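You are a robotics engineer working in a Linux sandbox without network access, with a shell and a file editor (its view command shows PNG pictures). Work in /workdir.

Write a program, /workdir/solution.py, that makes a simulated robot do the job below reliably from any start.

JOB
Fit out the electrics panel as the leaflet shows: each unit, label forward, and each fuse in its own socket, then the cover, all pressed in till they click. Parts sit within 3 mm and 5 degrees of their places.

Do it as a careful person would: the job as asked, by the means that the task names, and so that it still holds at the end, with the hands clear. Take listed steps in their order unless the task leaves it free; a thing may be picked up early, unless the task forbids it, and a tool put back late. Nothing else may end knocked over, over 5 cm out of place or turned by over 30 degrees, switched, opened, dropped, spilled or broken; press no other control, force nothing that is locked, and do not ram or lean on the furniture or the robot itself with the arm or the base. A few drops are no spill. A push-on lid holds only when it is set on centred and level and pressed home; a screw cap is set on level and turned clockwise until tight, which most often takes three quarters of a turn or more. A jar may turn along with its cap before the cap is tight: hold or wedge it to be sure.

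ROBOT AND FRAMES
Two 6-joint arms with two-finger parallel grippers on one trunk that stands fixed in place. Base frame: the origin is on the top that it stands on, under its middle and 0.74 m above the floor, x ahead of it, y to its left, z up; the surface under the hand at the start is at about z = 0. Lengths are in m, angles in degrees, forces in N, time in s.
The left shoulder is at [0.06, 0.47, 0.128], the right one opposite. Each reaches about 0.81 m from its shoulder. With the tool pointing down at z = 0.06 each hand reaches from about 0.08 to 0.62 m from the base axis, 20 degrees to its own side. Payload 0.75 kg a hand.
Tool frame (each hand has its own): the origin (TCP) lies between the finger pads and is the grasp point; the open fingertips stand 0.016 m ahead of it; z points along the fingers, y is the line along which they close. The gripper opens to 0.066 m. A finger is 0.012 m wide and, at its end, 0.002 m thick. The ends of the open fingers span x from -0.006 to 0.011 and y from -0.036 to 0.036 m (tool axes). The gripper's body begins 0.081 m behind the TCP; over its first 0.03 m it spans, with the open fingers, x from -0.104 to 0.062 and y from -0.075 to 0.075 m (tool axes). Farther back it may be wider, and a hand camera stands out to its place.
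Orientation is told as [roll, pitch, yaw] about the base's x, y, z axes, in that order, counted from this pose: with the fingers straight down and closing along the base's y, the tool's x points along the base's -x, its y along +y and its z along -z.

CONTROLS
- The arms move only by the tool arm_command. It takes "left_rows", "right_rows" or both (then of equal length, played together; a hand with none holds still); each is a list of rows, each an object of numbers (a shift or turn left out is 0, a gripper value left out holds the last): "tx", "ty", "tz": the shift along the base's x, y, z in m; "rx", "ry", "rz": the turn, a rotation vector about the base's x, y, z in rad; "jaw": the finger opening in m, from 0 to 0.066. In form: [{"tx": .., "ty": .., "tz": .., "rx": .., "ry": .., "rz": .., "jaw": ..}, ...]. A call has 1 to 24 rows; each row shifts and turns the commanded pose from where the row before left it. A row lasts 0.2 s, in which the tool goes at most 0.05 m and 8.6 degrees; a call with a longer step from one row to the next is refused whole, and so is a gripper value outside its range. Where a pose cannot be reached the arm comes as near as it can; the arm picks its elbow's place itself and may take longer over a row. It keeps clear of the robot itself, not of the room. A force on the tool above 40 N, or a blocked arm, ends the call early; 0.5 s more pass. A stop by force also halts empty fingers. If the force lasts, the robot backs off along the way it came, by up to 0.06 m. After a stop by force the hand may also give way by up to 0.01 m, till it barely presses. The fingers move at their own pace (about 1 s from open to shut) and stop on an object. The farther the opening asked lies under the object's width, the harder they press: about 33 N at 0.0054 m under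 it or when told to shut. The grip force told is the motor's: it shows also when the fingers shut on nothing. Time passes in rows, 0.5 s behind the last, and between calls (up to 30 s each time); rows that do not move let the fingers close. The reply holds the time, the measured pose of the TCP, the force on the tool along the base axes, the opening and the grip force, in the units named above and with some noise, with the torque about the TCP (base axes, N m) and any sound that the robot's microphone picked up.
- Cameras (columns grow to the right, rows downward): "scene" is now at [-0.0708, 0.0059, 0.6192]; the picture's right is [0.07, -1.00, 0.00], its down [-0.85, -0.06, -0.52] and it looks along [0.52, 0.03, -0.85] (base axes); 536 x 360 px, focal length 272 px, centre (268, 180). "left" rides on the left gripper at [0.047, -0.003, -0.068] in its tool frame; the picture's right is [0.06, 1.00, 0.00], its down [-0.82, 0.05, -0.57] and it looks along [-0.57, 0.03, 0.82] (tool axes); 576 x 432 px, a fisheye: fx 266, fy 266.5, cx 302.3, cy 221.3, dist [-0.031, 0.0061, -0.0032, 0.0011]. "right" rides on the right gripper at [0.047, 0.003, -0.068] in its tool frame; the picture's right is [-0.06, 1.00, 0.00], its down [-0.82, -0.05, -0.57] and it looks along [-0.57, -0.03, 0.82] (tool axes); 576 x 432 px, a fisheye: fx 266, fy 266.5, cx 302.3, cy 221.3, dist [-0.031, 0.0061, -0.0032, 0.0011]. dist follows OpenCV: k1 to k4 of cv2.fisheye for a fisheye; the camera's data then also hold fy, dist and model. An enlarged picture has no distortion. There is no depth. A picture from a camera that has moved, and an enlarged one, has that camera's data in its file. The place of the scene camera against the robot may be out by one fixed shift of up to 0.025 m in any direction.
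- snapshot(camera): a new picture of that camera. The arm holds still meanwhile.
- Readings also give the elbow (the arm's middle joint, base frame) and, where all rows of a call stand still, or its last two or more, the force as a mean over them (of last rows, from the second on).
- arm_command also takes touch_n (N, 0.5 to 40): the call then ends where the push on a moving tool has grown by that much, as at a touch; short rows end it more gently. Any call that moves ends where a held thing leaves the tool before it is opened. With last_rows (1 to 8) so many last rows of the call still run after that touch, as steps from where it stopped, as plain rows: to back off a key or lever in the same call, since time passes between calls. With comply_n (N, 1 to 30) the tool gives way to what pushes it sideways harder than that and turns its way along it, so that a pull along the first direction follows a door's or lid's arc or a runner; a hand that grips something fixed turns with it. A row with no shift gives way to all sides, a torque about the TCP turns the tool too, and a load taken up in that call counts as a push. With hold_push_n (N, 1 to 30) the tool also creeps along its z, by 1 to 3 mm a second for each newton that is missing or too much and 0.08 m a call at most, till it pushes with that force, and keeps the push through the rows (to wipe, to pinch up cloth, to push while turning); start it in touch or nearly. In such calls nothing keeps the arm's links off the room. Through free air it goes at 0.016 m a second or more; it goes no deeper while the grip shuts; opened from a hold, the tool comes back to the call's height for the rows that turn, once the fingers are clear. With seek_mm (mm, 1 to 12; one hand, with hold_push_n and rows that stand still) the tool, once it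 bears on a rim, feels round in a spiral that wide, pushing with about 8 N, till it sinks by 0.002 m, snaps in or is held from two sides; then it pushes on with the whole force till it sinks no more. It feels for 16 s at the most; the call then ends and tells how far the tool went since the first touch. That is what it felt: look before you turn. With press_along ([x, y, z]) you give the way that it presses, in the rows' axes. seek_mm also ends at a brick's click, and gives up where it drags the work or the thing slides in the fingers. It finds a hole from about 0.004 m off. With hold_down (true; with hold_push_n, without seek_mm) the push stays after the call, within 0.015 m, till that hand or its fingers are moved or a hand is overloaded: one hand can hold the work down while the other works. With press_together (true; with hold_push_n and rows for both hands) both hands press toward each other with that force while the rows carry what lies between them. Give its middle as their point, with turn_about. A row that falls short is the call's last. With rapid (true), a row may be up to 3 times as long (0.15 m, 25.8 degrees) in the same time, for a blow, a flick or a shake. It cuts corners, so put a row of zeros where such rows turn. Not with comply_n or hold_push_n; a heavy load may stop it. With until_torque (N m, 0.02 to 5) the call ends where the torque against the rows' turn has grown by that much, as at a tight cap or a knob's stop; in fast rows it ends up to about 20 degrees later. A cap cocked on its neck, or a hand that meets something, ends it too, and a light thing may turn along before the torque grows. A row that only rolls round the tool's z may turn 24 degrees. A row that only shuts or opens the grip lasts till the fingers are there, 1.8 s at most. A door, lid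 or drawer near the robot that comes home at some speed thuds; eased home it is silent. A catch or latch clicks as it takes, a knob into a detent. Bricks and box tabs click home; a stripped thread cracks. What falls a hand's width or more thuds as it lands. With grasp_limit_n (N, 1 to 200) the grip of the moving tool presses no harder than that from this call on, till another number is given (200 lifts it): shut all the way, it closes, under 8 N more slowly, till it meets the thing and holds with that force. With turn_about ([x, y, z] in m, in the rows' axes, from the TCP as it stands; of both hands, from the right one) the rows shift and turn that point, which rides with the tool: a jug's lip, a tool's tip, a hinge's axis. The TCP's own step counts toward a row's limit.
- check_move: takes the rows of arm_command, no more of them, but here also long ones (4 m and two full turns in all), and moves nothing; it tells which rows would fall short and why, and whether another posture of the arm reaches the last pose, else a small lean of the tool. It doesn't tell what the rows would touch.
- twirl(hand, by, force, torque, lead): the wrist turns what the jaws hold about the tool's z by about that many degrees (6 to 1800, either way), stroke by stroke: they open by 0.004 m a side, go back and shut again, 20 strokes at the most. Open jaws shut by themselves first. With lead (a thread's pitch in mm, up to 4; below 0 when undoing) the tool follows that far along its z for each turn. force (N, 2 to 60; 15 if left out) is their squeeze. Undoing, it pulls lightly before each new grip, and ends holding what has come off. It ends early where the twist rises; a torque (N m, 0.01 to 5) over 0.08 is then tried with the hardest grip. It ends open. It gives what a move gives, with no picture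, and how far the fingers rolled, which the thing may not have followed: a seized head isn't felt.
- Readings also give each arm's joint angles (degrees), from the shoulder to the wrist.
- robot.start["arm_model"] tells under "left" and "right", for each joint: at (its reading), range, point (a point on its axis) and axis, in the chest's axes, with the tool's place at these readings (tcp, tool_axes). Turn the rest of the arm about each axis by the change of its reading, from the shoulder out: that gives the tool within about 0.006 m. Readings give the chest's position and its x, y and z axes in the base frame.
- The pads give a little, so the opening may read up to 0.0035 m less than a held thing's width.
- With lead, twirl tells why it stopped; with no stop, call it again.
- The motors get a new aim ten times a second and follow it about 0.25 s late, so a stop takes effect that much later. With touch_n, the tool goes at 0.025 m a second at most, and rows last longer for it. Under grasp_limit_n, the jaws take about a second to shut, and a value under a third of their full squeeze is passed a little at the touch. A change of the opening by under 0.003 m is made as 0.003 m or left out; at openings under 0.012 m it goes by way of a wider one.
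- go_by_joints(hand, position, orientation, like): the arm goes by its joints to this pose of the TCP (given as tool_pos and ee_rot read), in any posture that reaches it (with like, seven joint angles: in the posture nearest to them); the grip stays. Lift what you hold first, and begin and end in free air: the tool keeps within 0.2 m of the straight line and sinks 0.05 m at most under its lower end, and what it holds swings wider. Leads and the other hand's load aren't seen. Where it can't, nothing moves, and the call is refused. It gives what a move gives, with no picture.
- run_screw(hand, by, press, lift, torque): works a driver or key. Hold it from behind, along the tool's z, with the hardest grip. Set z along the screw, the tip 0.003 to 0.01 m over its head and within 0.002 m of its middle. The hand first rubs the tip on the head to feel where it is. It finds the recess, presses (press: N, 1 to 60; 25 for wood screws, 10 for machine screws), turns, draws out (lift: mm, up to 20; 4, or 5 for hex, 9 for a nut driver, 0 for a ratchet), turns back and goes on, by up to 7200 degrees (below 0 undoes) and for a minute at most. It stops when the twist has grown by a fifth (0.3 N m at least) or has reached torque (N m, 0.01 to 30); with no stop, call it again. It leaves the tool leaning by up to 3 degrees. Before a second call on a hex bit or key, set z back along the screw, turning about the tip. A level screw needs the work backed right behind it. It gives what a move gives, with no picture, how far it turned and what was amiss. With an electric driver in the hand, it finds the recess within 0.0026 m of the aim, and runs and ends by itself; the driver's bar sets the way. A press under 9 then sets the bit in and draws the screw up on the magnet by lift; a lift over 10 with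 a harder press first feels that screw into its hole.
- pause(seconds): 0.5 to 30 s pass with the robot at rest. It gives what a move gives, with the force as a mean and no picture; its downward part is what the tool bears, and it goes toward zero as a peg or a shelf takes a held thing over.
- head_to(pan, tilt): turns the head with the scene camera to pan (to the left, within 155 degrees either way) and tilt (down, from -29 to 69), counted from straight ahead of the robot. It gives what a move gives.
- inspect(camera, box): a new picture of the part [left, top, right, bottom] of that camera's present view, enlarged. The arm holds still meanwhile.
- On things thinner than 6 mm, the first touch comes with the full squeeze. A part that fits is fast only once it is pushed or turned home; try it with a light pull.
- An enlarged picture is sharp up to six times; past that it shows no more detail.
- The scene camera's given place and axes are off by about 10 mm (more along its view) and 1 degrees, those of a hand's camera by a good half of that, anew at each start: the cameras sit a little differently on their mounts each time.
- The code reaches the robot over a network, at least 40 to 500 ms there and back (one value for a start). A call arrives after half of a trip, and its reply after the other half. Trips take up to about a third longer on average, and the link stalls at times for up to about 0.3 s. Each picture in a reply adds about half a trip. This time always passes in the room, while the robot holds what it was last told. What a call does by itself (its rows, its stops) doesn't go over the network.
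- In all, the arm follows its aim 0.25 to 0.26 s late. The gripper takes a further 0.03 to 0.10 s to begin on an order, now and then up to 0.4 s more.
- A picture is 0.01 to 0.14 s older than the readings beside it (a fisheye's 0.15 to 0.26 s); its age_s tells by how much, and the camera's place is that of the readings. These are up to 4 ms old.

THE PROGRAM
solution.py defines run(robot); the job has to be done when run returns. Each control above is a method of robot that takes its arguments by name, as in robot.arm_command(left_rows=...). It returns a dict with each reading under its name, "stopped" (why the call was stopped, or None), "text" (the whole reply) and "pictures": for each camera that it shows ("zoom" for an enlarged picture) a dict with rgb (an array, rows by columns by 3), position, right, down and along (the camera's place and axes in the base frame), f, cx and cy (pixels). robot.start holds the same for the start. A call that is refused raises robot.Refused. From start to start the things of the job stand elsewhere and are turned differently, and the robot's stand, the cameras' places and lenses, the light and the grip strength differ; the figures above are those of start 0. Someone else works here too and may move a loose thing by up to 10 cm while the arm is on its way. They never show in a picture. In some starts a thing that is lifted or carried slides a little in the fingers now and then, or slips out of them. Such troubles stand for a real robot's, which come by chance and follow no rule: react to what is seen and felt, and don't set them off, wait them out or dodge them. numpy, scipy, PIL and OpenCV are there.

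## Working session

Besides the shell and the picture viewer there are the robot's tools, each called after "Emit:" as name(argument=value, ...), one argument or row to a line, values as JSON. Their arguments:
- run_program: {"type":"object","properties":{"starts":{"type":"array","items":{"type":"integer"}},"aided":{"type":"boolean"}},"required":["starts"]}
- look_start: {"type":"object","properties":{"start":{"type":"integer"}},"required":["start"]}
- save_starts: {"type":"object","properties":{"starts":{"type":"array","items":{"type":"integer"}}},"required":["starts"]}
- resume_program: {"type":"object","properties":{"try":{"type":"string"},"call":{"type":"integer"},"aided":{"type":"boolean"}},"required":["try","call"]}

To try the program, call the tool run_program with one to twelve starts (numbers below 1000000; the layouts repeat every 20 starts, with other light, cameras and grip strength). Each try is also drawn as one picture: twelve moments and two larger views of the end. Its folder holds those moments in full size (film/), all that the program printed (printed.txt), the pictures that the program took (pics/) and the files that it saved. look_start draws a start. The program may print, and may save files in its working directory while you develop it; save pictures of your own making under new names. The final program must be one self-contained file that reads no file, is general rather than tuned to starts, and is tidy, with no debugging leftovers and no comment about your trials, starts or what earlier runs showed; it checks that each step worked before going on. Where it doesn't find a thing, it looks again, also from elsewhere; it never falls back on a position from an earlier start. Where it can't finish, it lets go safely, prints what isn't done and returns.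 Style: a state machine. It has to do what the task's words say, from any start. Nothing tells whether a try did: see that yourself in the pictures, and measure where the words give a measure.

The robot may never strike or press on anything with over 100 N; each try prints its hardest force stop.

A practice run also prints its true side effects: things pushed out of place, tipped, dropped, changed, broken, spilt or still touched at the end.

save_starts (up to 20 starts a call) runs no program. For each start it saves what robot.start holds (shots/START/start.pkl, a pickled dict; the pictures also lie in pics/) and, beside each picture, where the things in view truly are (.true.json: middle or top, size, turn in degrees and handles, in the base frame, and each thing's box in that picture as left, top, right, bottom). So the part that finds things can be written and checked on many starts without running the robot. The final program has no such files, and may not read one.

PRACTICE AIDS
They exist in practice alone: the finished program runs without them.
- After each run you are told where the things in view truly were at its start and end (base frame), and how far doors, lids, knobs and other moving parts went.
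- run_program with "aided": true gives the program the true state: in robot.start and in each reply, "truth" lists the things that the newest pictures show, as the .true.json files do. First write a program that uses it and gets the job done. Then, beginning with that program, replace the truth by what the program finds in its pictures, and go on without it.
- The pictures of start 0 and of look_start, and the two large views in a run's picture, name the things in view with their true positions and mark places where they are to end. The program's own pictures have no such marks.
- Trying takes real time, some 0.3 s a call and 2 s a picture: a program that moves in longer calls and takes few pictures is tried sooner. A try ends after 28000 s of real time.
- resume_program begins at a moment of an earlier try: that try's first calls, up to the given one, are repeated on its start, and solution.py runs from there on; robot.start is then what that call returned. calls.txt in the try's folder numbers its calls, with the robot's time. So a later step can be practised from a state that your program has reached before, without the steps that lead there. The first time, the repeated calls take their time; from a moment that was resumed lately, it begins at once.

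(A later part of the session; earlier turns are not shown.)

```bash
cd /workdir; cat src/d_vision.py src/d_vision2.py
```

```text
# ---------------------------------------------------------------- fitting models to pictures

class View:
    """An enlarged picture. T is the camera's pose in the world, told is what the robot read for it."""

    def __init__(self, picture):
        self.rgb = picture["rgb"].astype(np.float32)
        self.f, self.centre = float(picture["f"]), np.array([picture["cx"], picture["cy"]]) - 0.5
        self.size = np.array(self.rgb.shape[1::-1])
        u, _, vt = np.linalg.svd(np.array([picture["right"], picture["down"], picture["along"]]).T)
        self.told = pose(u @ vt, picture["position"])
        self.T = self.told.copy()
        self.smooth = cv2.GaussianBlur(self.rgb, (0, 0), 0.7)
        self.maps, self.cast = {}, np.zeros(3)

    def project(self, points):
        c = apply(inv(self.T), points)
        return self.centre + self.f * c[..., :2] / np.maximum(c[..., 2:], 1e-4)

    def rays(self, pixels):
        flat = (np.asarray(pixels, float) - self.centre) / self.f
        return unit(np.concatenate([flat, np.ones(flat.shape[:-1] + (1,))], -1)) @ self.T[:3, :3].T

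    def holds(self, pixels, margin=0):
        return ((pixels >= margin) & (pixels <= self.size - 1 - margin)).all(-1)

    def sample(self, pixels):
        pixels = pixels.astype(np.float32)
        return cv2.remap(self.smooth, pixels[..., 0], pixels[..., 1], cv2.INTER_LINEAR, borderMode=cv2.BORDER_REPLICATE)

    def direction_maps(self, step):
        """For eight directions, how well an edge of that normal shows near each pixel of the picture shrunk by step."""
        if step not in self.maps:
            gx, gy = (cv2.Sobel(self.smooth, cv2.CV_32F, *d) / 8 for d in ((1, 0), (0, 1)))
            xx, yy, xy = (gx * gx).mean(2), (gy * gy).mean(2), (gx * gy).mean(2)
            size = np.hypot(xx - yy, 2 * xy) + 1e-6
            strength = size / (size + 9.0)
            maps = []
            for a in np.arange(8) * np.pi / 4:
                m = strength * np.maximum((np.cos(a) * (xx - yy) + np.sin(a) * 2 * xy) / size, 0) ** 2
                m = cv2.dilate(m.astype(np.float32), np.ones((step + 1, step + 1), np.uint8), anchor=(step // 2, step // 2))
                m = cv2.GaussianBlur(m[::step, ::step], (0, 0), 0.6)
                maps.append(m - 0.7 * cv2.GaussianBlur(m, (0, 0), 4))
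            self.maps[step] = np.array(maps)
        return self.maps[step]


def lit(colour, normal):
    """The look of a face under light from above."""
    return colour * (0.62 + 0.38 * normal[:, 2:])


class Outline:
    """Points on those edges of a body that a view should show, with the colours expected on both sides."""

    def __init__(self, view, shape, T, others, spacing, see_through=False):
        eye = view.T[:3, 3]
        e = shape.edges
        towards = apply(inv(T), eye) - (e[:, :3] + e[:, 3:6]) / 2
        front_a, front_b = (towards * e[:, 6:9]).sum(1) > 0, (towards * e[:, 9:12]).sum(1) > 0
        bend = (e[:, 6:9] * e[:, 9:12]).sum(1)
        crease = bend < 0.85
        chosen = np.flatnonzero((front_a != front_b) | (front_a & crease) | (see_through & crease))
        a, b = e[chosen, :3], e[chosen, 3:6]
        length = np.linalg.norm(view.project(apply(T, a)) - view.project(apply(T, b)), axis=1)
        dither = (np.arange(len(a)) * 0.618) % 1
        count = np.minimum(length / spacing + dither, 1500 / spacing).astype(int)
        row = np.repeat(np.arange(len(a)), count)
        part = (np.arange(len(row)) - np.repeat(np.cumsum(count) - count, count) + 0.5) / count[row]
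        local = a[row] + part[:, None] * (b - a)[row]
        points = apply(T, local)
        pixels = view.project(points)
        keep = view.holds(pixels, 3) & ((points - eye) @ view.T[:3, 2] > 0.02)
        row, local, points, pixels = row[keep], local[keep], points[keep], pixels[keep]
        tangent = unit(view.project(apply(T, local + 1e-4 * unit(b - a)[row])) - pixels)
        normal = tangent[:, ::-1] * (1, -1)
        n = len(row)
        rays = view.rays(np.vstack([pixels - 0.25 * normal, pixels + 0.25 * normal]))
        depth, which, colour, facing = trace(([] if see_through else [(shape, T)]) + list(others), eye, rays)
        distance = np.linalg.norm(points - eye, axis=1)
        depth += 0.0004 + np.minimum(0.6 * np.tile(distance, 2) / view.f / (np.abs((facing * rays).sum(1)) + 1e-6), 0.004)
        keep = np.minimum(depth[:n], depth[n:]) > distance
        look = lit(colour, facing)
        self.unobstructed = keep.mean() if n else 0.0
        if see_through:
            look[:] = 0
        else:
            keep &= (np.abs(colour[:n] - colour[n:]).max(1) > 1) | ((facing[:n] * facing[n:]).sum(1) < 0.85)
        self.local, self.pixels, self.normal = local[keep], pixels[keep], normal[keep]
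        self.edge = chosen[row[keep]]
        self.trust = (e[:, 12] * np.where(front_a & front_b & (bend > 0.6), 0.3, 1))[self.edge]
        self.sides = np.stack([look[:n], look[n:]], 1)[keep]
        self.known = ((which[:n] >= 0) & (which[n:] >= 0))[keep]
        self.view = view

    def measure(self, reach, width=1.5):
        """Looks along each normal for the four likeliest edges: their offsets (px) and how well they fit."""
        steps = np.arange(-reach - 2, reach + 3)
        line = self.pixels[:, None] + steps[:, None] * self.normal[:, None]
        tangent = self.normal[:, None, ::-1] * (1, -1)
        profile = sum(self.view.sample(line + k * tangent) for k in (-width, 0, width)) / 3
        slope = profile[:, 2:] - profile[:, :-2]
        expected = self.sides[:, 1] - self.sides[:, 0]
        contrast = np.linalg.norm(expected, axis=1)
        size = np.linalg.norm(slope, axis=2) + 1e-6
        agree = (slope * unit(expected)[:, None]).sum(2) / size
        sure = (np.clip((contrast - 25) / 50, 0, 1) * self.known)[:, None]
        level = (4.0 + 0.09 * contrast * self.known)[:, None]
        left, mid, right = size[:, :-2], size[:, 1:-1], size[:, 2:]
        fits = mid ** 2 / (mid ** 2 + level ** 2) * (1 - sure + sure * np.clip(0.3 + agree[:, 1:-1], 0, 1))
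        fits *= (mid >= left) & (mid > right)
        offset = steps[2:-2] + 0.5 * (left - right) / np.minimum(left - 2 * mid + right, -1e-6)
        best = np.argsort(-fits * np.exp(-0.5 * (steps[2:-2] / reach) ** 2), axis=1)[:, :4]
        self.fits = np.take_along_axis(fits, best, 1)
        self.offsets = np.where(self.fits > 0, np.take_along_axis(offset, best, 1), 0)

    def residuals(self, T, blur):
        """Distance to the edge that each point most likely belongs to, and the weight of that match."""
        moved = ((self.view.project(apply(T, self.local)) - self.pixels) * self.normal).sum(1)
        error = self.offsets - moved[:, None]
        likely = self.fits * np.exp(-0.5 * (error / blur) ** 2)
        total = likely.sum(1)
        return (likely * error).sum(1) / (total + 1e-9), self.trust * total / (total + 0.2), likely.max(1)

    def jacobian(self, T):
        """Motion (px) of each point along its normal for small motions of the body in its own frame."""
        M = inv(self.view.T) @ T
        c = apply(M, self.local)
        g = np.c_[self.normal, -(self.normal * c[:, :2]).sum(1) / c[:, 2]] * (self.view.f / c[:, 2:]) @ M[:3, :3]
        return np.c_[g, np.cross(self.local, g)]


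class Fit:
    """A fitted pose, the share of its edges that were found and the information that they gave."""

    def __init__(self, T, score=0.0, count=0, info=None):
        self.T, self.score, self.count = T, score, count
        self.info = np.zeros((6, 6)) if info is None else info


def fit_pose(views, shape, T, others=(), prior=None, reaches=(8, 3), spacing=4.0, see_through=False):
    """Moves a body till its edges lie on those in the views. prior is (pose, information in the body's frame)."""
    centre, stiffness = prior or (T, weights(20, 20))
    result = Fit(T)
    for reach in reaches:
        outlines = [Outline(v, shape, T, others, spacing, see_through) for v in views]
        outlines = [o for o in outlines if len(o.pixels) >= 6]
        if not outlines:
            return Fit(T)
        for o in outlines:
            o.measure(reach, 4.0 if see_through else 1.5)
        for blur in np.geomspace(max(reach / 2, 1.0), max(reach / 6, 0.9), 6):
            info, pull, found = np.zeros((6, 6)), np.zeros(6), []
            for o in outlines:
                error, weight, match = o.residuals(T, blur)
                weight = weight / (blur ** 2 * max(1.0, weight.sum() / 60))
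                J = o.jacobian(T)
                info += J.T @ (J * weight[:, None])
                pull += J.T @ (error * weight)
                found.append((match @ o.trust, o.trust.sum()))
            T = T @ twist(np.linalg.solve(info + stiffness, pull + stiffness @ untwist(inv(T) @ centre)))
        matched, count = np.sum(found, 0)
        result = Fit(T, matched / count, count, info)
    return result


def slide(view, outline, reach, step):
    """Slides an outline over the picture. Gives the map of how well it matches, with no shift at its middle."""
    maps = view.direction_maps(step)
    r = int(np.ceil(reach / step))
    maps = np.pad(maps, ((0, 0), (r + 1, r + 1), (r + 1, r + 1)))
    windows = np.lib.stride_tricks.sliding_window_view(maps, (2 * r + 1, 2 * r + 1), (1, 2))
    direction = np.round(np.arctan2(outline.normal[:, 1], outline.normal[:, 0]) / (np.pi / 8)).astype(int) % 8
    u, v = (np.round(outline.pixels / step).astype(int) + 1).T
    return np.tensordot(outline.trust / outline.trust.sum(), windows[direction, v, u], 1)


def best_shifts(scores, step, count):
    """The highest peaks of a map made by slide, as (score, shift in px)."""
    scores = scores.astype(np.float32)
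    v, u = np.nonzero(scores >= cv2.dilate(scores, np.ones((5, 5), np.uint8)))
    order = np.argsort(-scores[v, u])[:count]
    return [(scores[v[k], u[k]], (np.array([u[k], v[k]]) - len(scores) // 2) * step) for k in order]


def swing(view, pixel, offset):
    """The turn of the world about the camera that takes what shows at a pixel to pixel + offset."""
    a, b = view.rays([pixel, pixel + offset])
    R, eye = rot(np.cross(a, b)), view.T[:3, 3]
    return pose(R, eye - R @ eye)



def place_camera(views, others, known, reaches):
    """Fits the pose that these views share to the station. known is the information on it, in the camera's frame."""
    T = views[0].T
    A = adjoint(inv(T))
    fit = fit_pose(views, STATION, HERE, others, (HERE, A.T @ known @ A), reaches, 5.0)
    A = adjoint(T)
    return Fit(inv(fit.T) @ T, fit.score, fit.count, A.T @ fit.info @ A)


def locate(view, others, reach=66):
    """Like place_camera, for a view whose pose may be out by centimetres and several degrees."""
    guess, candidates, fits = view.T, [], []
    for roll in (-7.5, -4.5, -1.5, 1.5, 4.5, 7.5):
        view.T = guess @ turn(EZ, roll)
        outline = Outline(view, STATION, HERE, others, 5)
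        if len(outline.pixels) > 20:
            candidates += [(score, inv(swing(view, outline.pixels.mean(0), offset)) @ view.T)
                           for score, offset in best_shifts(slide(view, outline, reach, 3), 3, 2)]
    for _, view.T in sorted(candidates, key=lambda c: -c[0])[:3]:
        fits.append(place_camera([view], others, weights(20, 8), (16, 10, 5, 3)))
    view.T = guess
    return max(fits, key=lambda fit: fit.score, default=Fit(guess))


# ---------------------------------------------------------------- finding loose parts

PATCH, CELL, SPAN, SLACK, NORMALS = 250, 5, 16, 8, 12


def tones(rgb):
    """Colours as two logarithmic ratios and a logarithmic brightness."""
    r, g, b = np.moveaxis(np.log(np.asarray(rgb, np.float32) + 6), -1, 0)
    return np.stack([r - g, b - g, (r + g + b) / 3], -1)


def balance(view, others):
    """Sets how a view's tones differ from the models', judged by the board and the table that it shows."""
    pixels = np.mgrid[0.03:1:0.047, 0.03:1:0.047].reshape(2, -1).T * view.size
    _, which, colour, normal = trace([TABLE, BOARD] + list(others), view.T[:3, 3], view.rays(pixels))
    ground = ((which == 0) | (which == 1)) & (normal[:, 2] > 0.9)
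    if ground.sum() > 30:
        view.cast = np.median(tones(view.sample(pixels[None, ground])[0]) - tones(colour[ground]), 0)


def likeness(seen, colour):
    """How likely these tones are on a surface of that colour."""
    want = tones(colour)
    error = (seen - want).astype(np.float32)
    spread = 0.09 + 0.13 * np.hypot(*want[:2])
    along = error[..., :2] @ unit(want[:2]).astype(np.float32)
    hue = (error[..., :2] ** 2).sum(-1) - 0.6 * along ** 2 * (spread > 0.12)
    shade = (error[..., 2] + 0.15) / np.where(error[..., 2] > -0.15, 0.35, 0.45)
    return np.exp(-0.5 * (hue / spread ** 2 + shade ** 2))


def pixel_grid(view, step=1):
    return np.mgrid[:view.size[1]:step, :view.size[0]:step][::-1].transpose(1, 2, 0)


def body_map(view, bodies):
    """Which of the bodies each pixel should show; -1 for none."""
    rays = view.rays(pixel_grid(view, 3) + 1)
    which = trace(bodies, view.T[:3, 3], rays.reshape(-1, 3))[1].reshape(rays.shape[:2])
    return which.repeat(3, 0).repeat(3, 1)[:view.size[1], :view.size[0]]


def colour_maps(part, view, known):
    """The chances that each pixel shows the part's body, and its plug or label. known starts with the fixtures."""
    if part.clear:
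        # Seen through the clear cover, wood and table are a little less red.
        red, which = tones(cv2.GaussianBlur(view.rgb, (0, 0), 2))[..., 0], body_map(view, known)
        tint = np.full(red.shape, 0.2, np.float32)
        for ground, drop in ((0, 0.022), (1, 0.07)):
            where = cv2.erode((which == ground).astype(np.uint8), np.ones((9, 9), np.uint8)) > 0
            if where.any():
                tint[where] = np.clip((np.percentile(red[where], 60) - red[where]) / drop - 0.2, 0, 1)
        return tint, tint * 0
    seen = tones(view.smooth) - view.cast
    body, ivory = likeness(seen, part.colour), likeness(seen, IVORY)
    total = body + ivory + likeness(seen, WOOD) + likeness(seen, GREY) + 0.3 * likeness(seen, BROWN) + 0.03
    return (body / total).astype(np.float32), (ivory / total).astype(np.float32)


def facing(view, point, scale):
    """A square part of a view, redrawn as by a camera that looks straight at a point, at a scale in m a pixel."""
    eye = view.T[:3, 3]
    along = unit(point - eye)
    right = unit(np.cross(view.T[:3, 1], along))
    f, middle = np.linalg.norm(point - eye) / scale, PATCH / 2
    patch = View(dict(rgb=np.zeros((PATCH, PATCH, 3)), f=f, cx=middle, cy=middle, position=eye, right=right,
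                      down=np.cross(along, right), along=along))
    pixels = view.project(eye + patch.rays(pixel_grid(patch))).astype(np.float32)
    blurred = cv2.GaussianBlur(view.rgb, (0, 0), max(0.45 * view.f / f, 0.3))
    patch.rgb = cv2.remap(blurred, pixels[..., 0], pixels[..., 1], cv2.INTER_LINEAR, borderMode=cv2.BORDER_REPLICATE)
    patch.smooth, patch.cast = cv2.GaussianBlur(patch.rgb, (0, 0), 0.6), view.cast
    return patch


def normal_bins(normals):
    return np.round(np.arctan2(normals[..., 1], normals[..., 0]) / np.pi * NORMALS).astype(int) % NORMALS


def edge_maps(view, level, length):
    """For each of a fan of normals, how surely a straight edge shows at each pixel."""
    v, u = np.mgrid[-2 * length:2 * length + 1, -2 * length:2 * length + 1]
    sizes = []
    for a in np.arange(NORMALS) * np.pi / NORMALS:
        across, along = u * np.cos(a) + v * np.sin(a), v * np.cos(a) - u * np.sin(a)
        sharp, soft = (across * np.exp(-0.5 * ((across / width) ** 2 + (along / length) ** 2)) for width in (0.9, 2.5))
        kernel = sharp / (sharp * across).sum() - soft / (soft * across).sum()
        sizes.append((cv2.filter2D(view.rgb, -1, kernel) ** 2).mean(2))
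    sizes = np.array(sizes)
    around = np.array([cv2.dilate(sizes.max(0), np.ones((5, 5), np.uint8))])
    return sizes / (sizes + level ** 2) * (sizes / (around + 1e-6)) ** 2


def blank_known(maps, view, bodies):
    """Wipes the edges of known bodies from edge maps."""
    known = np.zeros(maps.shape, np.uint8)
    for k, body in enumerate(bodies):
        outline = Outline(view, *body, bodies[:k] + bodies[k + 1:], 2)
        u, v = np.round(outline.pixels).astype(int).T
        for spread in (-1, 0, 1):
            known[(normal_bins(outline.normal) + spread) % NORMALS, v, u] = 1
    return maps * (1 - np.array([cv2.dilate(m, np.ones((7, 7), np.uint8)) for m in known]))


@functools.cache
def templates(part, distance):
    """A part as seen from all round: its poses in the camera's frame, and the weight that each gives to each clue."""
    scale, side = part.radius / (SPAN - 1) / CELL, 2 * SPAN + 1
    camera = View(dict(rgb=np.zeros((PATCH, PATCH, 3)), f=distance / scale, cx=PATCH / 2, cy=PATCH / 2,
                       position=np.zeros(3), right=EX, down=EY, along=EZ))
    grid = np.mgrid[-SPAN:SPAN + 1, -SPAN:SPAN + 1][::-1].reshape(2, -1).T
    rolls = np.arange(36) * 10 * DEG
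    poses, rows, columns, values = [], [], [], []
    for k in range(360):
        tilt, heading = np.arccos(1 - (2 * k + 1) / 360), k * 2.39996 % (2 * np.pi)
        if heading > np.pi and not part.keyed:
            continue
        T = shift(z=distance) @ spin(1, tilt) @ spin(2, heading) @ shift(*-part.middle)
        outline = Outline(camera, part.shape, T, (), 6, part.clear)
        _, hit, colour, _ = trace([(part.shape, T)], np.zeros(3), camera.rays(camera.centre + grid * CELL))
        inside = (hit == 0).reshape(side, side).astype(np.uint8)
        rim = (cv2.dilate(inside, np.ones((5, 5), np.uint8)) > cv2.dilate(inside, np.ones((3, 3), np.uint8))).ravel()
        body = (hit == 0) & (colour == part.colour).all(1)
        pale = (hit == 0) & ~body
        even = grid.sum(1) % 2 == 0
        areas = [(body & even, NORMALS, 0.5), (rim & even, NORMALS, -0.5), (pale, NORMALS + 1, 0.3 * min(pale.sum() / 25, 1)),
                 (rim & ~even, NORMALS + 1, -0.3)]
        spots = np.vstack([(outline.pixels - camera.centre) / CELL] + [grid[mask] for mask, _, _ in areas])
        weight = np.concatenate([outline.trust / outline.trust.sum()] + [np.full(m.sum(), w / max(m.sum(), 1)) for m, _, w in areas])
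        plain = np.concatenate([np.full(m.sum(), channel) for m, channel, _ in areas])
        for R in spin(2, rolls):
            u, v = np.clip(np.round(spots @ R[:2, :2].T).astype(int) + SPAN, 0, side - 1).T
            columns.append((np.r_[normal_bins(outline.normal @ R[:2, :2].T), plain] * side + v) * side + u)
            rows.append(np.full(len(u), len(poses)))
            values.append(weight)
            poses.append(R @ T)
    matrix = csr_matrix((np.concatenate(values).astype(np.float32), (np.concatenate(rows), np.concatenate(columns))),
                        (len(poses), (NORMALS + 2) * side * side))
    return np.array(poses), matrix


def alike(part, A, B, distance, degrees):
    """Whether two poses of a part differ by less than that, its look-alike turns apart."""
    return (np.linalg.norm(apply(A, part.middle) - apply(B, part.middle)) < distance
            and max(np.trace((A @ twin)[:3, :3].T @ B[:3, :3]) for twin in part.twins) > 1 + 2 * np.cos(degrees * DEG))


def patch_for(part, view, point, known):
    """The part of a view round a point at the scale of a part's templates, with its colour maps."""
    patch = facing(view, point, part.radius / (SPAN - 1) / CELL)
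    patch.colours = colour_maps(part, patch, known)
    return patch


def guess_poses(part, patch, point, known, count):
    """The poses of a part near a point that match a patch best."""
    maps = blank_known(edge_maps(patch, 0.7 if part.clear else 1.5, 4), patch, known)
    maps = [cv2.GaussianBlur(cv2.dilate(m, np.ones((CELL, CELL), np.uint8)), (0, 0), 1.5) for m in maps]
    maps = [m - cv2.blur(m, (41, 41)) for m in maps] + [cv2.blur(m, (CELL, CELL)) for m in patch.colours]
    cells = PATCH // 2 + CELL * np.arange(-SPAN - SLACK, SPAN + SLACK + 1)
    maps = np.array(maps, np.float32)[:, cells[:, None], cells]
    shifts = 2 * SLACK + 1
    clues = np.lib.stride_tricks.sliding_window_view(maps, (shifts, shifts), (1, 2)).reshape(-1, shifts * shifts)
    distance = np.linalg.norm(point - patch.T[:3, 3])
    near = 0.14 if distance < 0.28 else 0.6
    poses, matrix = templates(part, near)
    scores = matrix @ clues
    guesses = []
    for k in np.argsort(-scores.max(1))[:30 * count]:
        offset = (np.array(divmod(scores[k].argmax(), shifts))[::-1] - SLACK) * CELL
        T = swing(patch, patch.centre, offset) @ patch.T @ shift(z=distance - near) @ poses[k]
        if not any(alike(part, T, other, 0.3 * part.radius, 17) for other in guesses):
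            guesses.append(T)
            if len(guesses) == count:
                break
    return guesses


def set_down(part, T, eye):
    """Slides a part along the line of sight to the farthest place where it can lie."""
    ray = unit(apply(T, part.middle) - eye)
    T = shift(*ray * apply(T, part.shape.corners)[:, 2].min() / -ray[2]) @ T
    for _ in range(20):
        sunk = -clearance((part.shape, T), FIXTURES[1:], 0)
        if sunk < 0.0015:
            break
        T = shift(*-ray * sunk) @ T
    return T


def colour_match(part, T, patch, known):
    """How well the colours in and round a part's outline agree with it, from 0 to 1."""
    pixels = pixel_grid(patch, CELL)
    _, which, colour, _ = trace([(part.shape, T)] + known, patch.T[:3, 3], patch.rays(pixels).reshape(-1, 3))
    body, pale = (m[::CELL, ::CELL].ravel() for m in patch.colours)
    inside = which == 0
    rim = cv2.dilate(inside.reshape(pixels.shape[:2]).astype(np.uint8), np.ones((5, 5), np.uint8)).ravel() > inside
    own = inside & (colour == part.colour).all(1)

    def contrast(values, where):
        return values[where].sum() / (where.sum() + 5) - values[rim].sum() / (rim.sum() + 5)

    return 0.6 * contrast(body, own) + 0.4 * contrast(pale, inside & ~own) if part.keyed else contrast(body, own)


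def about_middle(part, info):
    """Tells information on the middle of a part in the part's own frame."""
    A = adjoint(shift(*-part.middle))
    return A.T @ info @ A


def refine(part, T, patch, known, resting=True):
    """Fits a part to a patch from a rough pose. The merit of the fit counts both edges and colours."""
    eye = patch.T[:3, 3]
    for reaches, depth in (((8, 5), 0.01), ((4, 2), 0.003)):
        T = set_down(part, T, eye) if resting and depth < 0.01 else T
        along = unit(apply(inv(T), eye) - part.middle)
        info = weights(20, 12)
        info[:3, :3] += np.outer(along, along) / depth ** 2 * resting
        fit = fit_pose([patch], part.shape, T, known, (T, about_middle(part, info)), reaches, 4.0, part.clear)
        T = fit.T
    fit.merit = fit.score + colour_match(part, T, patch, known)
    return fit


def search_part(part, view, point, known, guesses=(), resting=True):
    """Fits of a part near a point in a view, the best first."""
    patch = patch_for(part, view, point, known)
    fits = [refine(part, T, patch, known, resting) for T in list(guesses) + guess_poses(part, patch, point, known, 12)]
    return sorted(fits, key=lambda fit: -fit.merit)


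def hints(part, views, known):
    """Places where a part may lie, the likeliest first. known starts with the fixtures."""
    found = []
    for view in views:
        which = body_map(view, known)
        body, pale = colour_maps(part, view, known)
        free = np.select([which == 2, (which >= 0) & (which < len(FIXTURES))], [0.15, 1.0])
        if part.keyed:
            edges = cv2.blur(blank_known(edge_maps(view, 2.0, 3), view, known).max(0), (5, 5))
            table = cv2.dilate((which == 0).astype(np.uint8), np.ones((7, 7), np.uint8)) * likeness(tones(GREY), part.colour)
            body = body * (1 - table + 4 * np.maximum(edges - 0.1, 0)) + pale * edges
        rays = view.rays(pixel_grid(view, 3))
        places = view.T[:3, 3] + rays * (0.02 - view.T[2, 3]) / rays[..., 2:]
        size = 0.4 * part.radius * view.f / np.linalg.norm(places[len(places) // 2].mean(0) - view.T[:3, 3])
        cue = cv2.GaussianBlur((free * body).astype(np.float32), (0, 0), size)[::3, ::3]
        peaks = (cue >= cv2.dilate(cue, np.ones((5, 5), np.uint8))) & (cue > 0.01)
        found += zip(cue[peaks], places[peaks])
    chosen = []
    for _, place in sorted(found, key=lambda f: -f[0])[:80]:
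        if all(np.linalg.norm(place - other) > 0.5 * part.radius for other in chosen):
            chosen.append(place)
    return chosen
```

```bash
cd /workdir; cat src/e_kinematics.py src/f_robot.py src/g_paths.py; cat dev/core.py dev/setup0.py dev/collect1.py dev/data.py
```

```text
# ---------------------------------------------------------------- arm kinematics

JOINT_AXES = (2, 1, 1, 2, 1, 2)
JOINT_PLACES = ((0, 0, 0), (0, 0, 0), (0.06, 0, 0.3), (0, 0, 0.2), (0, 0, 0.1), (0, 0, 0.105))
FLANGE_TO_TCP, WRIST_TO_TCP, FOREARM = 0.0947, 0.1997, 0.3
UPPER_ARM, CRANK = np.hypot(0.06, 0.3), np.arctan2(0.06, 0.3)
# The working range keeps off the joint stops, the stretched elbow and the straight wrist.
JOINT_LOW = np.array([-120, -85, 30, -160, 18, -168]) * DEG
JOINT_HIGH = np.array([120, 66, 168, 160, 121, 168]) * DEG


def spin(axis, angles):
    """Poses that turn about the y (1) or z (2) axis by each of the angles."""
    i, j = (2, 0) if axis == 1 else (0, 1)
    T = np.zeros(np.shape(angles) + (4, 4))
    T[..., axis, axis] = T[..., 3, 3] = 1
    T[..., i, i] = T[..., j, j] = np.cos(angles)
    T[..., j, i] = np.sin(angles)
    T[..., i, j] = -T[..., j, i]
    return T


class Chain:
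    """The six joints of one arm, in the base frame. Works on single postures and on arrays of them."""

    def __init__(self, side):
        self.sign = -1 if side == "left" else 1
        self.signs = np.array([self.sign, 1, 1, self.sign, 1, self.sign])
        self.shoulder = np.array([0.06, -0.47 * self.sign, 0.128])

    def frames(self, q):
        T, frames = pose(None, self.shoulder), []
        for k in range(6):
            step = spin(JOINT_AXES[k], self.signs[k] * q[..., k])
            step[..., :3, 3] = JOINT_PLACES[k]
            T = T @ step
            frames.append(T)
        return frames

    def tool(self, q):
        return self.frames(q)[-1] @ shift(z=FLANGE_TO_TCP)

    def jacobian(self, q):
        frames = self.frames(q)
        tcp = apply(frames[-1], (0, 0, FLANGE_TO_TCP))
        axes = np.array([F[:3, a] * s for F, a, s in zip(frames, JOINT_AXES, self.signs)])
        return np.c_[np.cross(axes, tcp - np.array(frames)[:, :3, 3]), axes].T

    def solve(self, T):
        """Joint angles with the elbow up and the wrist bent forward. Out of reach, the elbow is stretched."""
        wrist = T[..., :3, 3] - WRIST_TO_TCP * T[..., :3, 2] - self.shoulder
        heading, out = np.arctan2(wrist[..., 1], wrist[..., 0]), np.hypot(wrist[..., 0], wrist[..., 1])
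        bend = np.arccos(np.clip(((wrist ** 2).sum(-1) - UPPER_ARM ** 2 - FOREARM ** 2) / (2 * UPPER_ARM * FOREARM), -1, 1))
        lean = np.arctan2(out, wrist[..., 2]) - np.arctan2(FOREARM * np.sin(bend), UPPER_ARM + FOREARM * np.cos(bend))
        R = spin(1, -lean - bend) @ spin(2, -heading) @ T
        return self.signs * np.stack([heading, lean - CRANK, bend + CRANK, np.arctan2(R[..., 1, 2], R[..., 0, 2]),
                                      np.arccos(np.clip(R[..., 2, 2], -1, 1)), np.arctan2(R[..., 2, 1], -R[..., 2, 0])], -1)


def leeway(q):
    """How far (degrees) a posture lies inside the working range."""
    return np.minimum(q - JOINT_LOW, JOINT_HIGH - q).min(-1) / DEG


def read_pose(reply, side):
    R = Rotation.from_euler("xyz", reply[side + "_ee_rot"], degrees=True).as_matrix() * (-1, 1, -1)
    return pose(R, reply[side + "_tool_pos"])


# ---------------------------------------------------------------- the arms and cameras

OPEN = 0.066
# How far (degrees) a command has to lead each joint: for each N m of weight, and to overcome its friction.
SAG = np.array([0, -0.22, -0.11, -0.55, -0.4, 0])
FRICTION = np.array([0.17, 0.6, 0.2, 0.19, 0.27, 0.21])
FRICTION_BY_LOAD = np.array([0, 0.09, 0.09, 0.1, 0, 0])
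MASSES = ((1, (0.02, 0, 0.2), 0.8), (2, (0, 0, 0.1), 0.32), (3, (0, 0, 0.05), 0.41), (4, (0, 0, 0.05), 0.12),
          (5, (-0.012, 0, 0), 0.6))
WIDE_BOX, FINGER_BOX = (122, 0, 482, 360), (152, 20, 452, 320)


class Arm:
    """One arm with its camera. Postures are joint angles as read; poses are true ones, in the world."""

    def __init__(self, rig, side):
        self.rig, self.side, self.chain = rig, side, Chain(side)
        self.lens = rig.robot.start["pictures"][side]
        self.told_mount = inv(read_pose(rig.robot.start, side)) @ View(self.lens).told
        self.mount, self.offsets = self.told_mount, np.zeros(6)
        self.mount_prior = (self.told_mount, weights((3, 3, 7), 0.6))
        self.read(rig.robot.start)
        self.aim, self.aim_known = self.chain.tool(self.q), False

    def read(self, reply):
        self.q = self.chain.solve(read_pose(reply, self.side))
        self.opening = reply[self.side + "_gripper_width"]
        self.force = np.array(reply[self.side + "_contact_force"])

    def tool(self, q=None):
        return self.rig.base @ self.chain.tool((self.q if q is None else q) + self.offsets)

    def posture(self, T):
        return self.chain.solve(inv(self.rig.base) @ T) - self.offsets

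    def bodies(self, q=None, opening=None):
        q = self.q if q is None else q
        frames, T = self.chain.frames(q + self.offsets), self.tool(q)
        return ([(fingers(self.opening if opening is None else opening), T), (PALM, T)]
                + [(shape, self.rig.base @ frames[k]) for k, shape in LINKS.items()])

    def command_for(self, q, direction):
        """The pose to command so that the soft joints, moving in these directions, come to this posture."""
        frames, load = self.chain.frames(q), np.zeros(6)
        for link, centre, mass in MASSES:
            for j in range(link + 1):
                lever = apply(frames[link], centre) - frames[j][:3, 3]
                load[j] += 9.81 * mass * self.chain.signs[j] * (frames[j][:2, JOINT_AXES[j]] @ (-lever[1], lever[0]))
        return self.chain.tool(q + DEG * (SAG * load + direction * (FRICTION + FRICTION_BY_LOAD * np.abs(load))))

    def send(self, aims, jaw=None, **options):
        """Commands these poses one after the other. Gives the last reply."""
        rows = []
        for aim in aims:
            step = np.r_[aim[:3, 3] - self.aim[:3, 3], rotvec(aim[:3, :3] @ self.aim[:3, :3].T)]
            count = int(max(np.linalg.norm(step[:3]) / 0.048, np.linalg.norm(step[3:]) / 0.145)) + 1
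            rows += [dict(zip(("tx", "ty", "tz", "rx", "ry", "rz"), (step / count).tolist())) for _ in range(count)]
            self.aim = aim
        if jaw is not None:
            rows[0]["jaw"] = float(np.clip(jaw, 0, OPEN))
        for k in range(0, len(rows), 24):
            reply = self.rig.call("arm_command", **{self.side + "_rows": rows[k:k + 24]}, **options)
            if reply["stopped"]:
                self.aim, self.aim_known = self.command_for(self.q, 0), False
                break
        return reply

    def follow(self, postures, pace=1.0, jaw=None, free=True, **options):
        """Goes through postures, straight in joint space, and leaves the motors slack at the last. True if not stopped."""
        aims, start = [], self.q
        for goal in postures:
            probe = self.chain.tool(np.linspace(start, goal, 7))
            speed = np.max([gap(a, b) for a, b in zip(probe, probe[1:])], 0) * 6 / (0.036, 7.5)
            direction = np.clip((goal - start) / (0.08 * DEG), -1, 1)
            count = int(speed.max() / pace) + 1
            aims += [self.command_for(q, direction) for q in np.linspace(start, goal, count + 1)[1:]]
            start = goal
        aims += [aims[-1]] * 3 + [self.command_for(start, 0)]
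        if self.send(aims, jaw, **options)["stopped"]:
            return False
        if free:
            miss = (self.q - start) * (0.4 if self.aim_known else 1.0)
            self.aim, self.aim_known = self.command_for(start + miss, 0), True
        return True

    def line(self, T, start=None):
        """Postures on the straight way to a pose."""
        start = self.tool() if start is None else start
        distance, turned = gap(start, T)
        parts = np.linspace(0, 1, int(max(distance / 0.03, turned / 10)) + 2)[1:]
        way = untwist(inv(start) @ T)
        return [self.posture(start @ twist(way * part)) for part in parts]

    def settle(self, T, point=(0, 0, 0), within=0.0005, tries=5):
        """Corrects the pose till a point of the tool lies where it does at T. Gives the distance left."""
        for attempt in range(tries + 1):
            miss = np.linalg.norm(apply(self.tool(), point) - apply(T, point))
            if attempt == tries or (miss < within and gap(self.tool(), T)[1] < within / 0.001) or not self.follow([self.posture(T)]):
                break
        return miss

    def set_jaw(self, opening, **options):
        """Opens or shuts the fingers and waits till they are there."""
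        self.send([self.aim] * 3, opening, **options)
        for _ in range(3):
            before = self.opening
            if abs(before - opening) < 0.001:
                break
            self.send([self.aim])
            if abs(self.opening - before) < 0.0003:
                break

    def enlarge(self, box_px):
        view = View(self.rig.call("inspect", camera=self.side, box=[float(b) for b in box_px])["pictures"]["zoom"])
        view.T, view.arm, view.q = self.tool() @ self.mount, self, self.q
        return view

    def look_at(self, point, radius):
        """An enlarged picture of what lies within a radius round a point."""
        c = apply(inv(self.tool() @ self.mount), point)
        off_axis = np.arctan2(np.hypot(*c[:2]), c[2])
        bent = off_axis * (1 + np.polyval(np.r_[self.lens["dist"][::-1], 0], off_axis ** 2))
        centre = np.array([self.lens["cx"], self.lens["cy"]]) + self.lens["f"] * bent * unit(c[:2])
        size = np.array(self.lens["rgb"].shape[1::-1])
        half = np.clip(self.lens["f"] * np.arctan(radius / np.linalg.norm(c)), 48, 180)
        centre = np.clip(centre, half, size - half)
        return self.enlarge(np.r_[centre - half, centre + half])


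class Rig:
    """The robot, with what has been learnt of where its arms and cameras truly are."""

    def __init__(self, robot):
        self.robot, self.base, self.heard = robot, np.eye(4), ""
        self.arms = [Arm(self, "left"), Arm(self, "right")]
        self.sightings, self.base_prior, self.scene, self.scene_pose = [], None, None, None

    def call(self, name, **arguments):
        reply = getattr(self.robot, name)(**arguments)
        if "left_tool_pos" in reply:
            for arm in self.arms:
                arm.read(reply)
        return reply

    def other(self, arm):
        return self.arms[1 - self.arms.index(arm)]

    def bodies(self):
        return [body for arm in self.arms for body in arm.bodies()]

    def scene_view(self, points):
        """An enlarged picture from the scene camera that holds these points."""
        self.scene.T = self.scene_pose
        pixels = self.scene.project(np.asarray(points)) + 0.5
        half = np.clip(((pixels.max(0) - pixels.min(0)) / self.scene.size).max(), 1 / 6, 1) * self.scene.size / 2
        centre = np.clip((pixels.max(0) + pixels.min(0)) / 2, half, self.scene.size - half)
        view = View(self.call("inspect", camera="scene", box=np.r_[centre - half, centre + half].tolist())["pictures"]["zoom"])
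        view.T = self.scene_pose
        return view

    def measure_mount(self, arm):
        """Finds how a hand's camera sits on its mount from the look of the fingers at two openings."""
        backdrop = [(Shape([box(-2000, 2000, -2000, 2000, 300, 310, GREY, 0)]), HERE)]
        shots = []
        for opening in (0.03, OPEN):
            arm.set_jaw(opening)
            view = arm.enlarge(FINGER_BOX)
            view.T = arm.told_mount
            shots.append((view, fingers(arm.opening)))
        A = adjoint(inv(arm.told_mount))
        vague = A.T @ weights((4, 4, 9), 0.6) @ A
        candidates = []
        for depth in np.arange(-18, 19, 6) * MM:
            start = shift(*depth * view.T[:3, 2])
            outline = Outline(view, shots[1][1], start, backdrop, 4)
            for _, offset in best_shifts(slide(view, outline, 44, 2), 2, 3):
                rays = view.rays([outline.pixels.mean(0), outline.pixels.mean(0) + offset])
                wide = fit_pose([view], shots[1][1], shift(*(rays[1] - rays[0]) * 0.085) @ start, backdrop, (HERE, vague), (14, 8, 4, 2))
                narrow = fit_pose([shots[0][0]], shots[0][1], wide.T, backdrop, (wide.T, vague + wide.info), (4, 2))
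                candidates.append((wide.score + narrow.score, narrow.T, vague + wide.info + narrow.info))
        score, T, info = max(candidates, key=lambda c: c[0])
        note("fingers", arm.side, score, tw(T))
        arm.mount = inv(T) @ arm.told_mount
        A = adjoint(arm.mount)
        arm.mount_prior = (arm.mount, A.T @ np.linalg.inv(np.linalg.inv(info) + np.linalg.inv(weights(0.15, 0.08))) @ A)

    def sight(self, view, others, rough=False):
        """Places a hand's view against the station and, if that is sure, calibrates the arms anew with it."""
        predicted = view.T
        fit = locate(view, others) if rough else place_camera([view], others, weights(2, 0.7), (8, 4, 2))
        note("sight", view.arm.side, fit.score, fit.count, tw(inv(predicted) @ fit.T))
        if fit.score < 0.45 or fit.count < 100:
            view.T = predicted
            return False
        view.T = fit.T
        stiff = weights(100, 50)
        info = np.linalg.inv(np.linalg.inv(fit.info + stiff) + np.linalg.inv(weights(0.3, 0.08)))
        self.sightings.append((view.arm, view.q, fit.T, np.linalg.cholesky(info).T))
        self.calibrate()
        return True

    def calibrate(self):
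        """Finds the joint offsets, camera mounts and place of the base that agree best with all sightings."""
        scale = np.array([MM] * 3 + [DEG] * 3)

        def adopt(x):
            self.base = self.base_prior @ twist(x[24:] * scale)
            for arm, y in zip(self.arms, x[:24].reshape(2, 12)):
                arm.offsets, arm.mount = y[:6] * DEG, arm.mount_prior[0] @ twist(y[6:] * scale)

        def errors(x):
            adopt(x)
            rows = [root @ untwist(inv(T) @ arm.tool(q) @ arm.mount) for arm, q, T, root in self.sightings]
            rows = [row / (1 + row @ row / 30) ** 0.25 for row in rows]
            for arm, y in zip(self.arms, x[:24].reshape(2, 12)):
                rows += [y[:6] / (1, 1, 1, 3, 3, 3), np.linalg.cholesky(arm.mount_prior[1]).T @ (y[6:] * scale)]
            return np.concatenate(rows + [x[24:] / (20, 20, 0.5, 0.05, 0.05, 1.5)])

        start = np.concatenate([np.r_[arm.offsets / DEG, untwist(inv(arm.mount_prior[0]) @ arm.mount) / scale] for arm in self.arms]
                               + [untwist(inv(self.base_prior) @ self.base) / scale])
        adopt(least_squares(errors, start, ftol=1e-4, max_nfev=12).x)


# ---------------------------------------------------------------- moving through the room

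DOWN = np.diag([-1.0, 1.0, -1.0])


def hand_pose(place, yaw=0.0, lean=(0.0, 0.0)):
    """A tool pose with the fingers down, turned by yaw and then leant about x and y (degrees)."""
    return pose(rot(np.r_[lean, 0] * DEG) @ rot(EZ * yaw * DEG) @ DOWN, place)


def room_at(arm, q, obstacles, enough, opening=None, load=None):
    """The gap between an arm in a posture, with its load (shape, pose in the hand), and the obstacles."""
    bodies = arm.bodies(q, opening) + ([(load[0], arm.tool(q) @ load[1])] if load else [])
    for body in bodies:
        enough = clearance(body, obstacles, enough)
        if enough < 0:
            break
    return enough


def find_route(arm, goal, obstacles, load=None, margin=0.018):
    """Postures that lead an arm to a goal with a margin to the obstacles, or None."""
    ends = [(arm.tool(q), room_at(arm, q, obstacles, margin, None, load)) for q in (arm.q, goal)]
    nodes = [arm.q, goal]

    @functools.cache
    def passable(i, j):
        probe = arm.tool(np.linspace(nodes[i], nodes[j], 7))
        count = int(6 * np.max([np.array(gap(a, b)) / (0.018, 7) for a, b in zip(probe, probe[1:])])) + 1
        for k in sorted(range(1, count + 1), key=lambda k: k * 0.618 % 1):
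            q = nodes[i] + (nodes[j] - nodes[i]) * k / count
            needed = min([margin] + [room - 0.001 + 0.1 * gap(arm.tool(q), T)[0] for T, room in ends])
            if room_at(arm, q, obstacles, max(needed, 0), None, load) < needed:
                return False
        return True

    def length(way):
        return sum(np.linalg.norm((nodes[a] - nodes[b]) * (3, 3, 2, 1, 1, 0.5)) for a, b in zip(way, way[1:]))

    if passable(0, 1):
        return [goal]
    random = np.random.default_rng(0)
    home = apply(arm.rig.base, (0.2, -0.25 * arm.chain.sign, 0.24))
    spots = [shift(z=dz) @ T for T, _ in ends for dz in (0.04, 0.1)]
    spots += [shift(*0.06 * unit(home - T[:3, 3])) @ T @ shift(z=-dz) for T, _ in ends for dz in (0, 0.05)]
    spots += [pose(arm.tool(arm.q + (goal - arm.q) * part)[:3, :3], home + random.normal(0, 0.06, 3))
              for part in np.linspace(0, 1, 11)]
    for T in spots:
        q = np.clip(arm.posture(T), JOINT_LOW, JOINT_HIGH)
        if room_at(arm, q, obstacles, margin, None, load) >= margin:
            nodes.append(q)
    ways = [(0, *via, 1) for count in (1, 2, 3) for via in itertools.permutations(range(2, len(nodes)), count)]
    for way in sorted(ways, key=lambda way: length(way) + 0.3 * len(way)):
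        if all(passable(a, b) for a, b in zip(way, way[1:])):
            return [nodes[k] for k in way[1:] for _ in range(2)][:-1]
    return None
import glob as _g, pickle, sys, os, time
for _f in sorted(_g.glob('/workdir/src/*.py')):
    exec(compile(open(_f).read(),_f,'exec'))
np.set_printoptions(precision=3,suppress=True,linewidth=170)
sys.path.insert(0,'/workdir')
from mont import mont
def draw(view,bodies,others=(),scale=1.0,spacing=3,crop=None,see=False,gain=1.0):
    im=np.clip(view.rgb[:,:,::-1]*gain,0,255).astype(np.uint8)
    im=cv2.resize(im,None,fx=scale,fy=scale,interpolation=cv2.INTER_CUBIC)
    for k,(s,T) in enumerate(bodies):
        o=Outline(view,s,T,[b for j,b in enumerate(bodies) if j!=k]+list(others),spacing,see)
        for p in o.pixels:
            cv2.circle(im,tuple(int(x) for x in np.round(((p+0.5)*scale-0.5)*16)),10,[(0,255,0),(255,0,255),(0,255,255),(255,255,0),(0,0,255)][k%5],-1,cv2.LINE_AA,4)
    if crop is not None:
        c=view.project(crop[0])*scale; h=crop[1]
        im=cv2.getRectSubPix(im,(2*h,2*h),(float(round(c[0]))+.5,float(round(c[1]))+.5))
    return im
def tw(T):
    x=untwist(T); return np.r_[x[:3]/MM,x[3:]/DEG]
def note(*a):
    print(*[round(float(x),4) if isinstance(x,(float,np.floating)) else x for x in a],file=open('log.txt','a'))
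from core import *
def park_q(arm): return arm.chain.solve(hand_pose((0.2,-0.42*arm.chain.sign,0.24),20*arm.chain.sign))
def find_station(rig):
    rig.call('head_to',pan=0,tilt=50)
    h,w=rig.robot.start['pictures']['scene']['rgb'].shape[:2]
    v=rig.scene=View(rig.call('inspect',camera='scene',box=[0,0,w,h])['pictures']['zoom'])
    cands=[]
    for x in(0.22,0.28,0.34,0.4):
        for yaw in range(-15,16,3):
            v.T=inv(shift(x)@turn(EZ,yaw))@v.told
            o=Outline(v,STATION,HERE,(),3)
            cands+=[(s,inv(swing(v,o.pixels.mean(0),d))@v.T) for s,d in best_shifts(slide(v,o,40,2),2,1)]
    fits=[]
    for s,v.T in sorted(cands,key=lambda c:-c[0])[:4]:
        fits.append(place_camera([v],(),weights(30,5),(8,5,3,2)))
    best=max(fits,key=lambda f:f.score); rig.scene_pose=best.T
    z=rig.scene_view([(x,y,0) for x in(-.15,.15) for y in(-.31,.31)])
    f=place_camera([z],(),weights(20,3),(8,4,2)); rig.scene_pose=v.T=z.T=f.T
    B=f.T@inv(v.told); yaw=np.arctan2(B[1,0]-B[0,1],B[0,0]+B[1,1])/DEG
    p=apply(inv(B),(0,0,0)); 
    told=apply(v.told,apply(inv(f.T),(0,0,0))); eye=v.told[:3,3]; p=eye+(told-eye)*eye[2]/(eye[2]-told[2])
    rig.base=rig.base_prior=turn(EZ,yaw)@shift(*-p)
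    note('station',best.score,f.score,tw(inv(rig.base)))
    fits=[]
    for x in(0.14,0.19):
      for y in(-.12,0,.12):
        T=shift(x,y); o=Outline(v,LEAFLET,T,FIXTURES,3)
        for s,d in best_shifts(slide(v,o,24,2),2,2):
            T1=swing(v,o.pixels.mean(0),d)@T; e=v.T[:3,3]; p=e+(T1[:3,3]-e)*e[2]/(e[2]-T1[2,3]); T1=shift(*p)
            fits.append(fit_pose([v],LEAFLET,T1,FIXTURES,(T1,weights((30,30,.5),(.1,2,5))),(10,5,3)))
    f=max(fits,key=lambda f:f.score); note('leaflet',f.score,tw(f.T),apply(inv(rig.base),f.T[:3,3]))
    rig.room=FIXTURES+[(LEAFLET,f.T),(MAST,rig.base)]
    return v,z
def go(rig,arm,q):
    t=time.time(); way=find_route(arm,q,rig.room+rig.other(arm).bodies()); t=time.time()-t
    ok=way is not None and arm.follow(way)
    note('go',arm.side,way and len(way),ok,t,tw(inv(arm.tool(q))@arm.tool()))
    return ok
def calibrate_arms(rig,keep=lambda *a:0):
    for arm in rig.arms:
        s=-arm.chain.sign
        for k,(target,yaw,lean,d) in enumerate((((0,0.03*s,0.04),0,(0,0),0.22),((0,0.02*s,0.04),-80*s,(-15*s,0),0.17),((-0.01,0,0.04),60*s,(-20*s,-10),0.17),((0,0,0.04),-20*s,(-25*s,20),0.2),((-0.02,0.2*s,0.02),-100*s,(0,0),0.22))):
            T=hand_pose((0,0,0),yaw,lean); cam=T@arm.told_mount
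            ray=cam[:3,:3]@unit((0,-0.28,1))
            T[:3,3]=np.array(target)-ray*d-cam[:3,3]
            q=arm.posture(T); note('view',leeway(q),T[:3,3],room_at(arm,q,rig.room,0.05))
            go(rig,arm,np.clip(q,JOINT_LOW,JOINT_HIGH))
            if k==0: rig.measure_mount(arm)
            v=arm.enlarge(WIDE_BOX); t=time.time(); rig.sight(v,arm.bodies()[:1],rough=True); note('t',time.time()-t,arm.offsets/DEG,tw(inv(rig.base))); keep('calib',v)
        go(rig,arm,park_q(arm))
import sys; sys.path.insert(0,'/workdir/dev')
from setup0 import *
def run(robot):
    rig=Rig(robot); L=[]
    def keep(tag,v,**k):
        L.append(dict(tag=tag,rgb=v.rgb.astype(np.uint8),f=v.f,centre=v.centre,T=v.T,told=v.told,side=v.arm.side if hasattr(v,'arm') else None,q=getattr(v,'q',None),arms=[(a.q,a.tool(),a.opening) for a in rig.arms],**k))
    for arm in rig.arms: arm.follow([park_q(arm)])
    v,z=find_station(rig); keep('full',v); keep('board',z)
    truth={t['name']:t for t in list(robot.start['truth'])+list(rig.call('snapshot',camera='scene')['truth'])}
    keep('all',rig.scene_view([(x,y,0) for x in(-.24,.22) for y in(-.38,.38)]))
    for xs in((-.24,0.0),(-.02,.22)):
        for ys in((-.38,0.02),(-.02,.38)):
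            keep('tile',rig.scene_view([(x,y,zz) for x in xs for y in ys for zz in(0,.04)]))
    keep('panel',rig.scene_view([(0,0,0.04)]))
    W=shift(-0.0805-truth['red fuse']['centre'][0])
    names=[n for n in truth if not n.startswith('electrics')]
    for n in names: keep('szoom',rig.scene_view([apply(W,truth[n]['centre'])]),name=n)
    calibrate_arms(rig,keep)
    for arm in rig.arms:
        s=-arm.chain.sign
        for n in names:
            p=apply(W,truth[n]['centre'])
            if (p[1]>0)!=(s>0) or n.startswith('yellow'): continue
            opts=[]
            for yaw in range(-180,180,20):
                for lean in(0,15,30):
                    T=hand_pose((0,0,0),yaw); d=unit(np.r_[(p-apply(rig.base,arm.chain.shoulder))[:2],0])
                    T=pose(rot(np.cross(d,EZ)*lean*DEG))@T
                    T[:3,3]=p-T[:3,:3]@(-0.02,0,0.075); q=arm.posture(T)
                    if leeway(q)>2 and T[2,3]>0.085 and room_at(arm,q,rig.room,0.02)>=0.02: opts.append((yaw,lean,q))
            if not opts: continue
            a=min(opts,key=lambda o:o[1]*3+abs(o[2][5]/DEG-30)); b=min(opts,key=lambda o:o[1]*3+abs(abs((o[0]-a[0]+180)%360-180)-120)+0.1*abs(o[2][5]/DEG))
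            for o in (a,b):
                if go(rig,arm,o[2]):
                    v=arm.look_at(p,0.065); keep('hzoom',v,name=n)
                    f=place_camera([v],arm.bodies()[:1],weights(2,0.7),(8,4,2)); note('check',n,f.score,f.count,tw(inv(v.T)@f.T))
        T=hand_pose((0,0,0),(hash(str(W))%7-3)*25,(-15*s,0)); p=np.array((-0.022,-0.036,0.05)); T[:3,3]=p-T[:3,:3]@(-0.025,0,0.06)
        q=arm.posture(T)
        if leeway(q)>0 and go(rig,arm,q): keep('block',arm.look_at(p,0.06))
        if s>0 and go(rig,arm,arm.posture(rig.base@hand_pose((0.17,0.2,0.2),-120,(0,0)))): keep('mast',arm.enlarge((72,0,504,432)))
        go(rig,arm,park_q(arm))
    pickle.dump(dict(L=L,truth=truth,W=W,base=rig.base,cal=[(a.offsets,a.mount) for a in rig.arms]),open('log.pkl','wb'))
from core import *
def load(d):
    D=pickle.load(open(d+'/log.pkl','rb')); V=[]
    for e in D['L']:
        v=View(dict(rgb=e['rgb'],f=e['f'],cx=e['centre'][0]+.5,cy=e['centre'][1]+.5,right=EX,down=EY,along=EZ,position=EX))
        v.T,v.told,v.tag,v.name,v.side,v.q,v.arms=e['T'],e['told'],e['tag'],e.get('name'),e['side'],e['q'],e['arms']
        v.hand=[(fingers(a[2]),a[1]) for a,s in zip(e['arms'],('left','right')) if s==e['side']]
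        V.append(v)
    D['V']=V; return D
def bgr(v,g=1): return np.clip(v.rgb[:,:,::-1]*g,0,255).astype(np.uint8)
```

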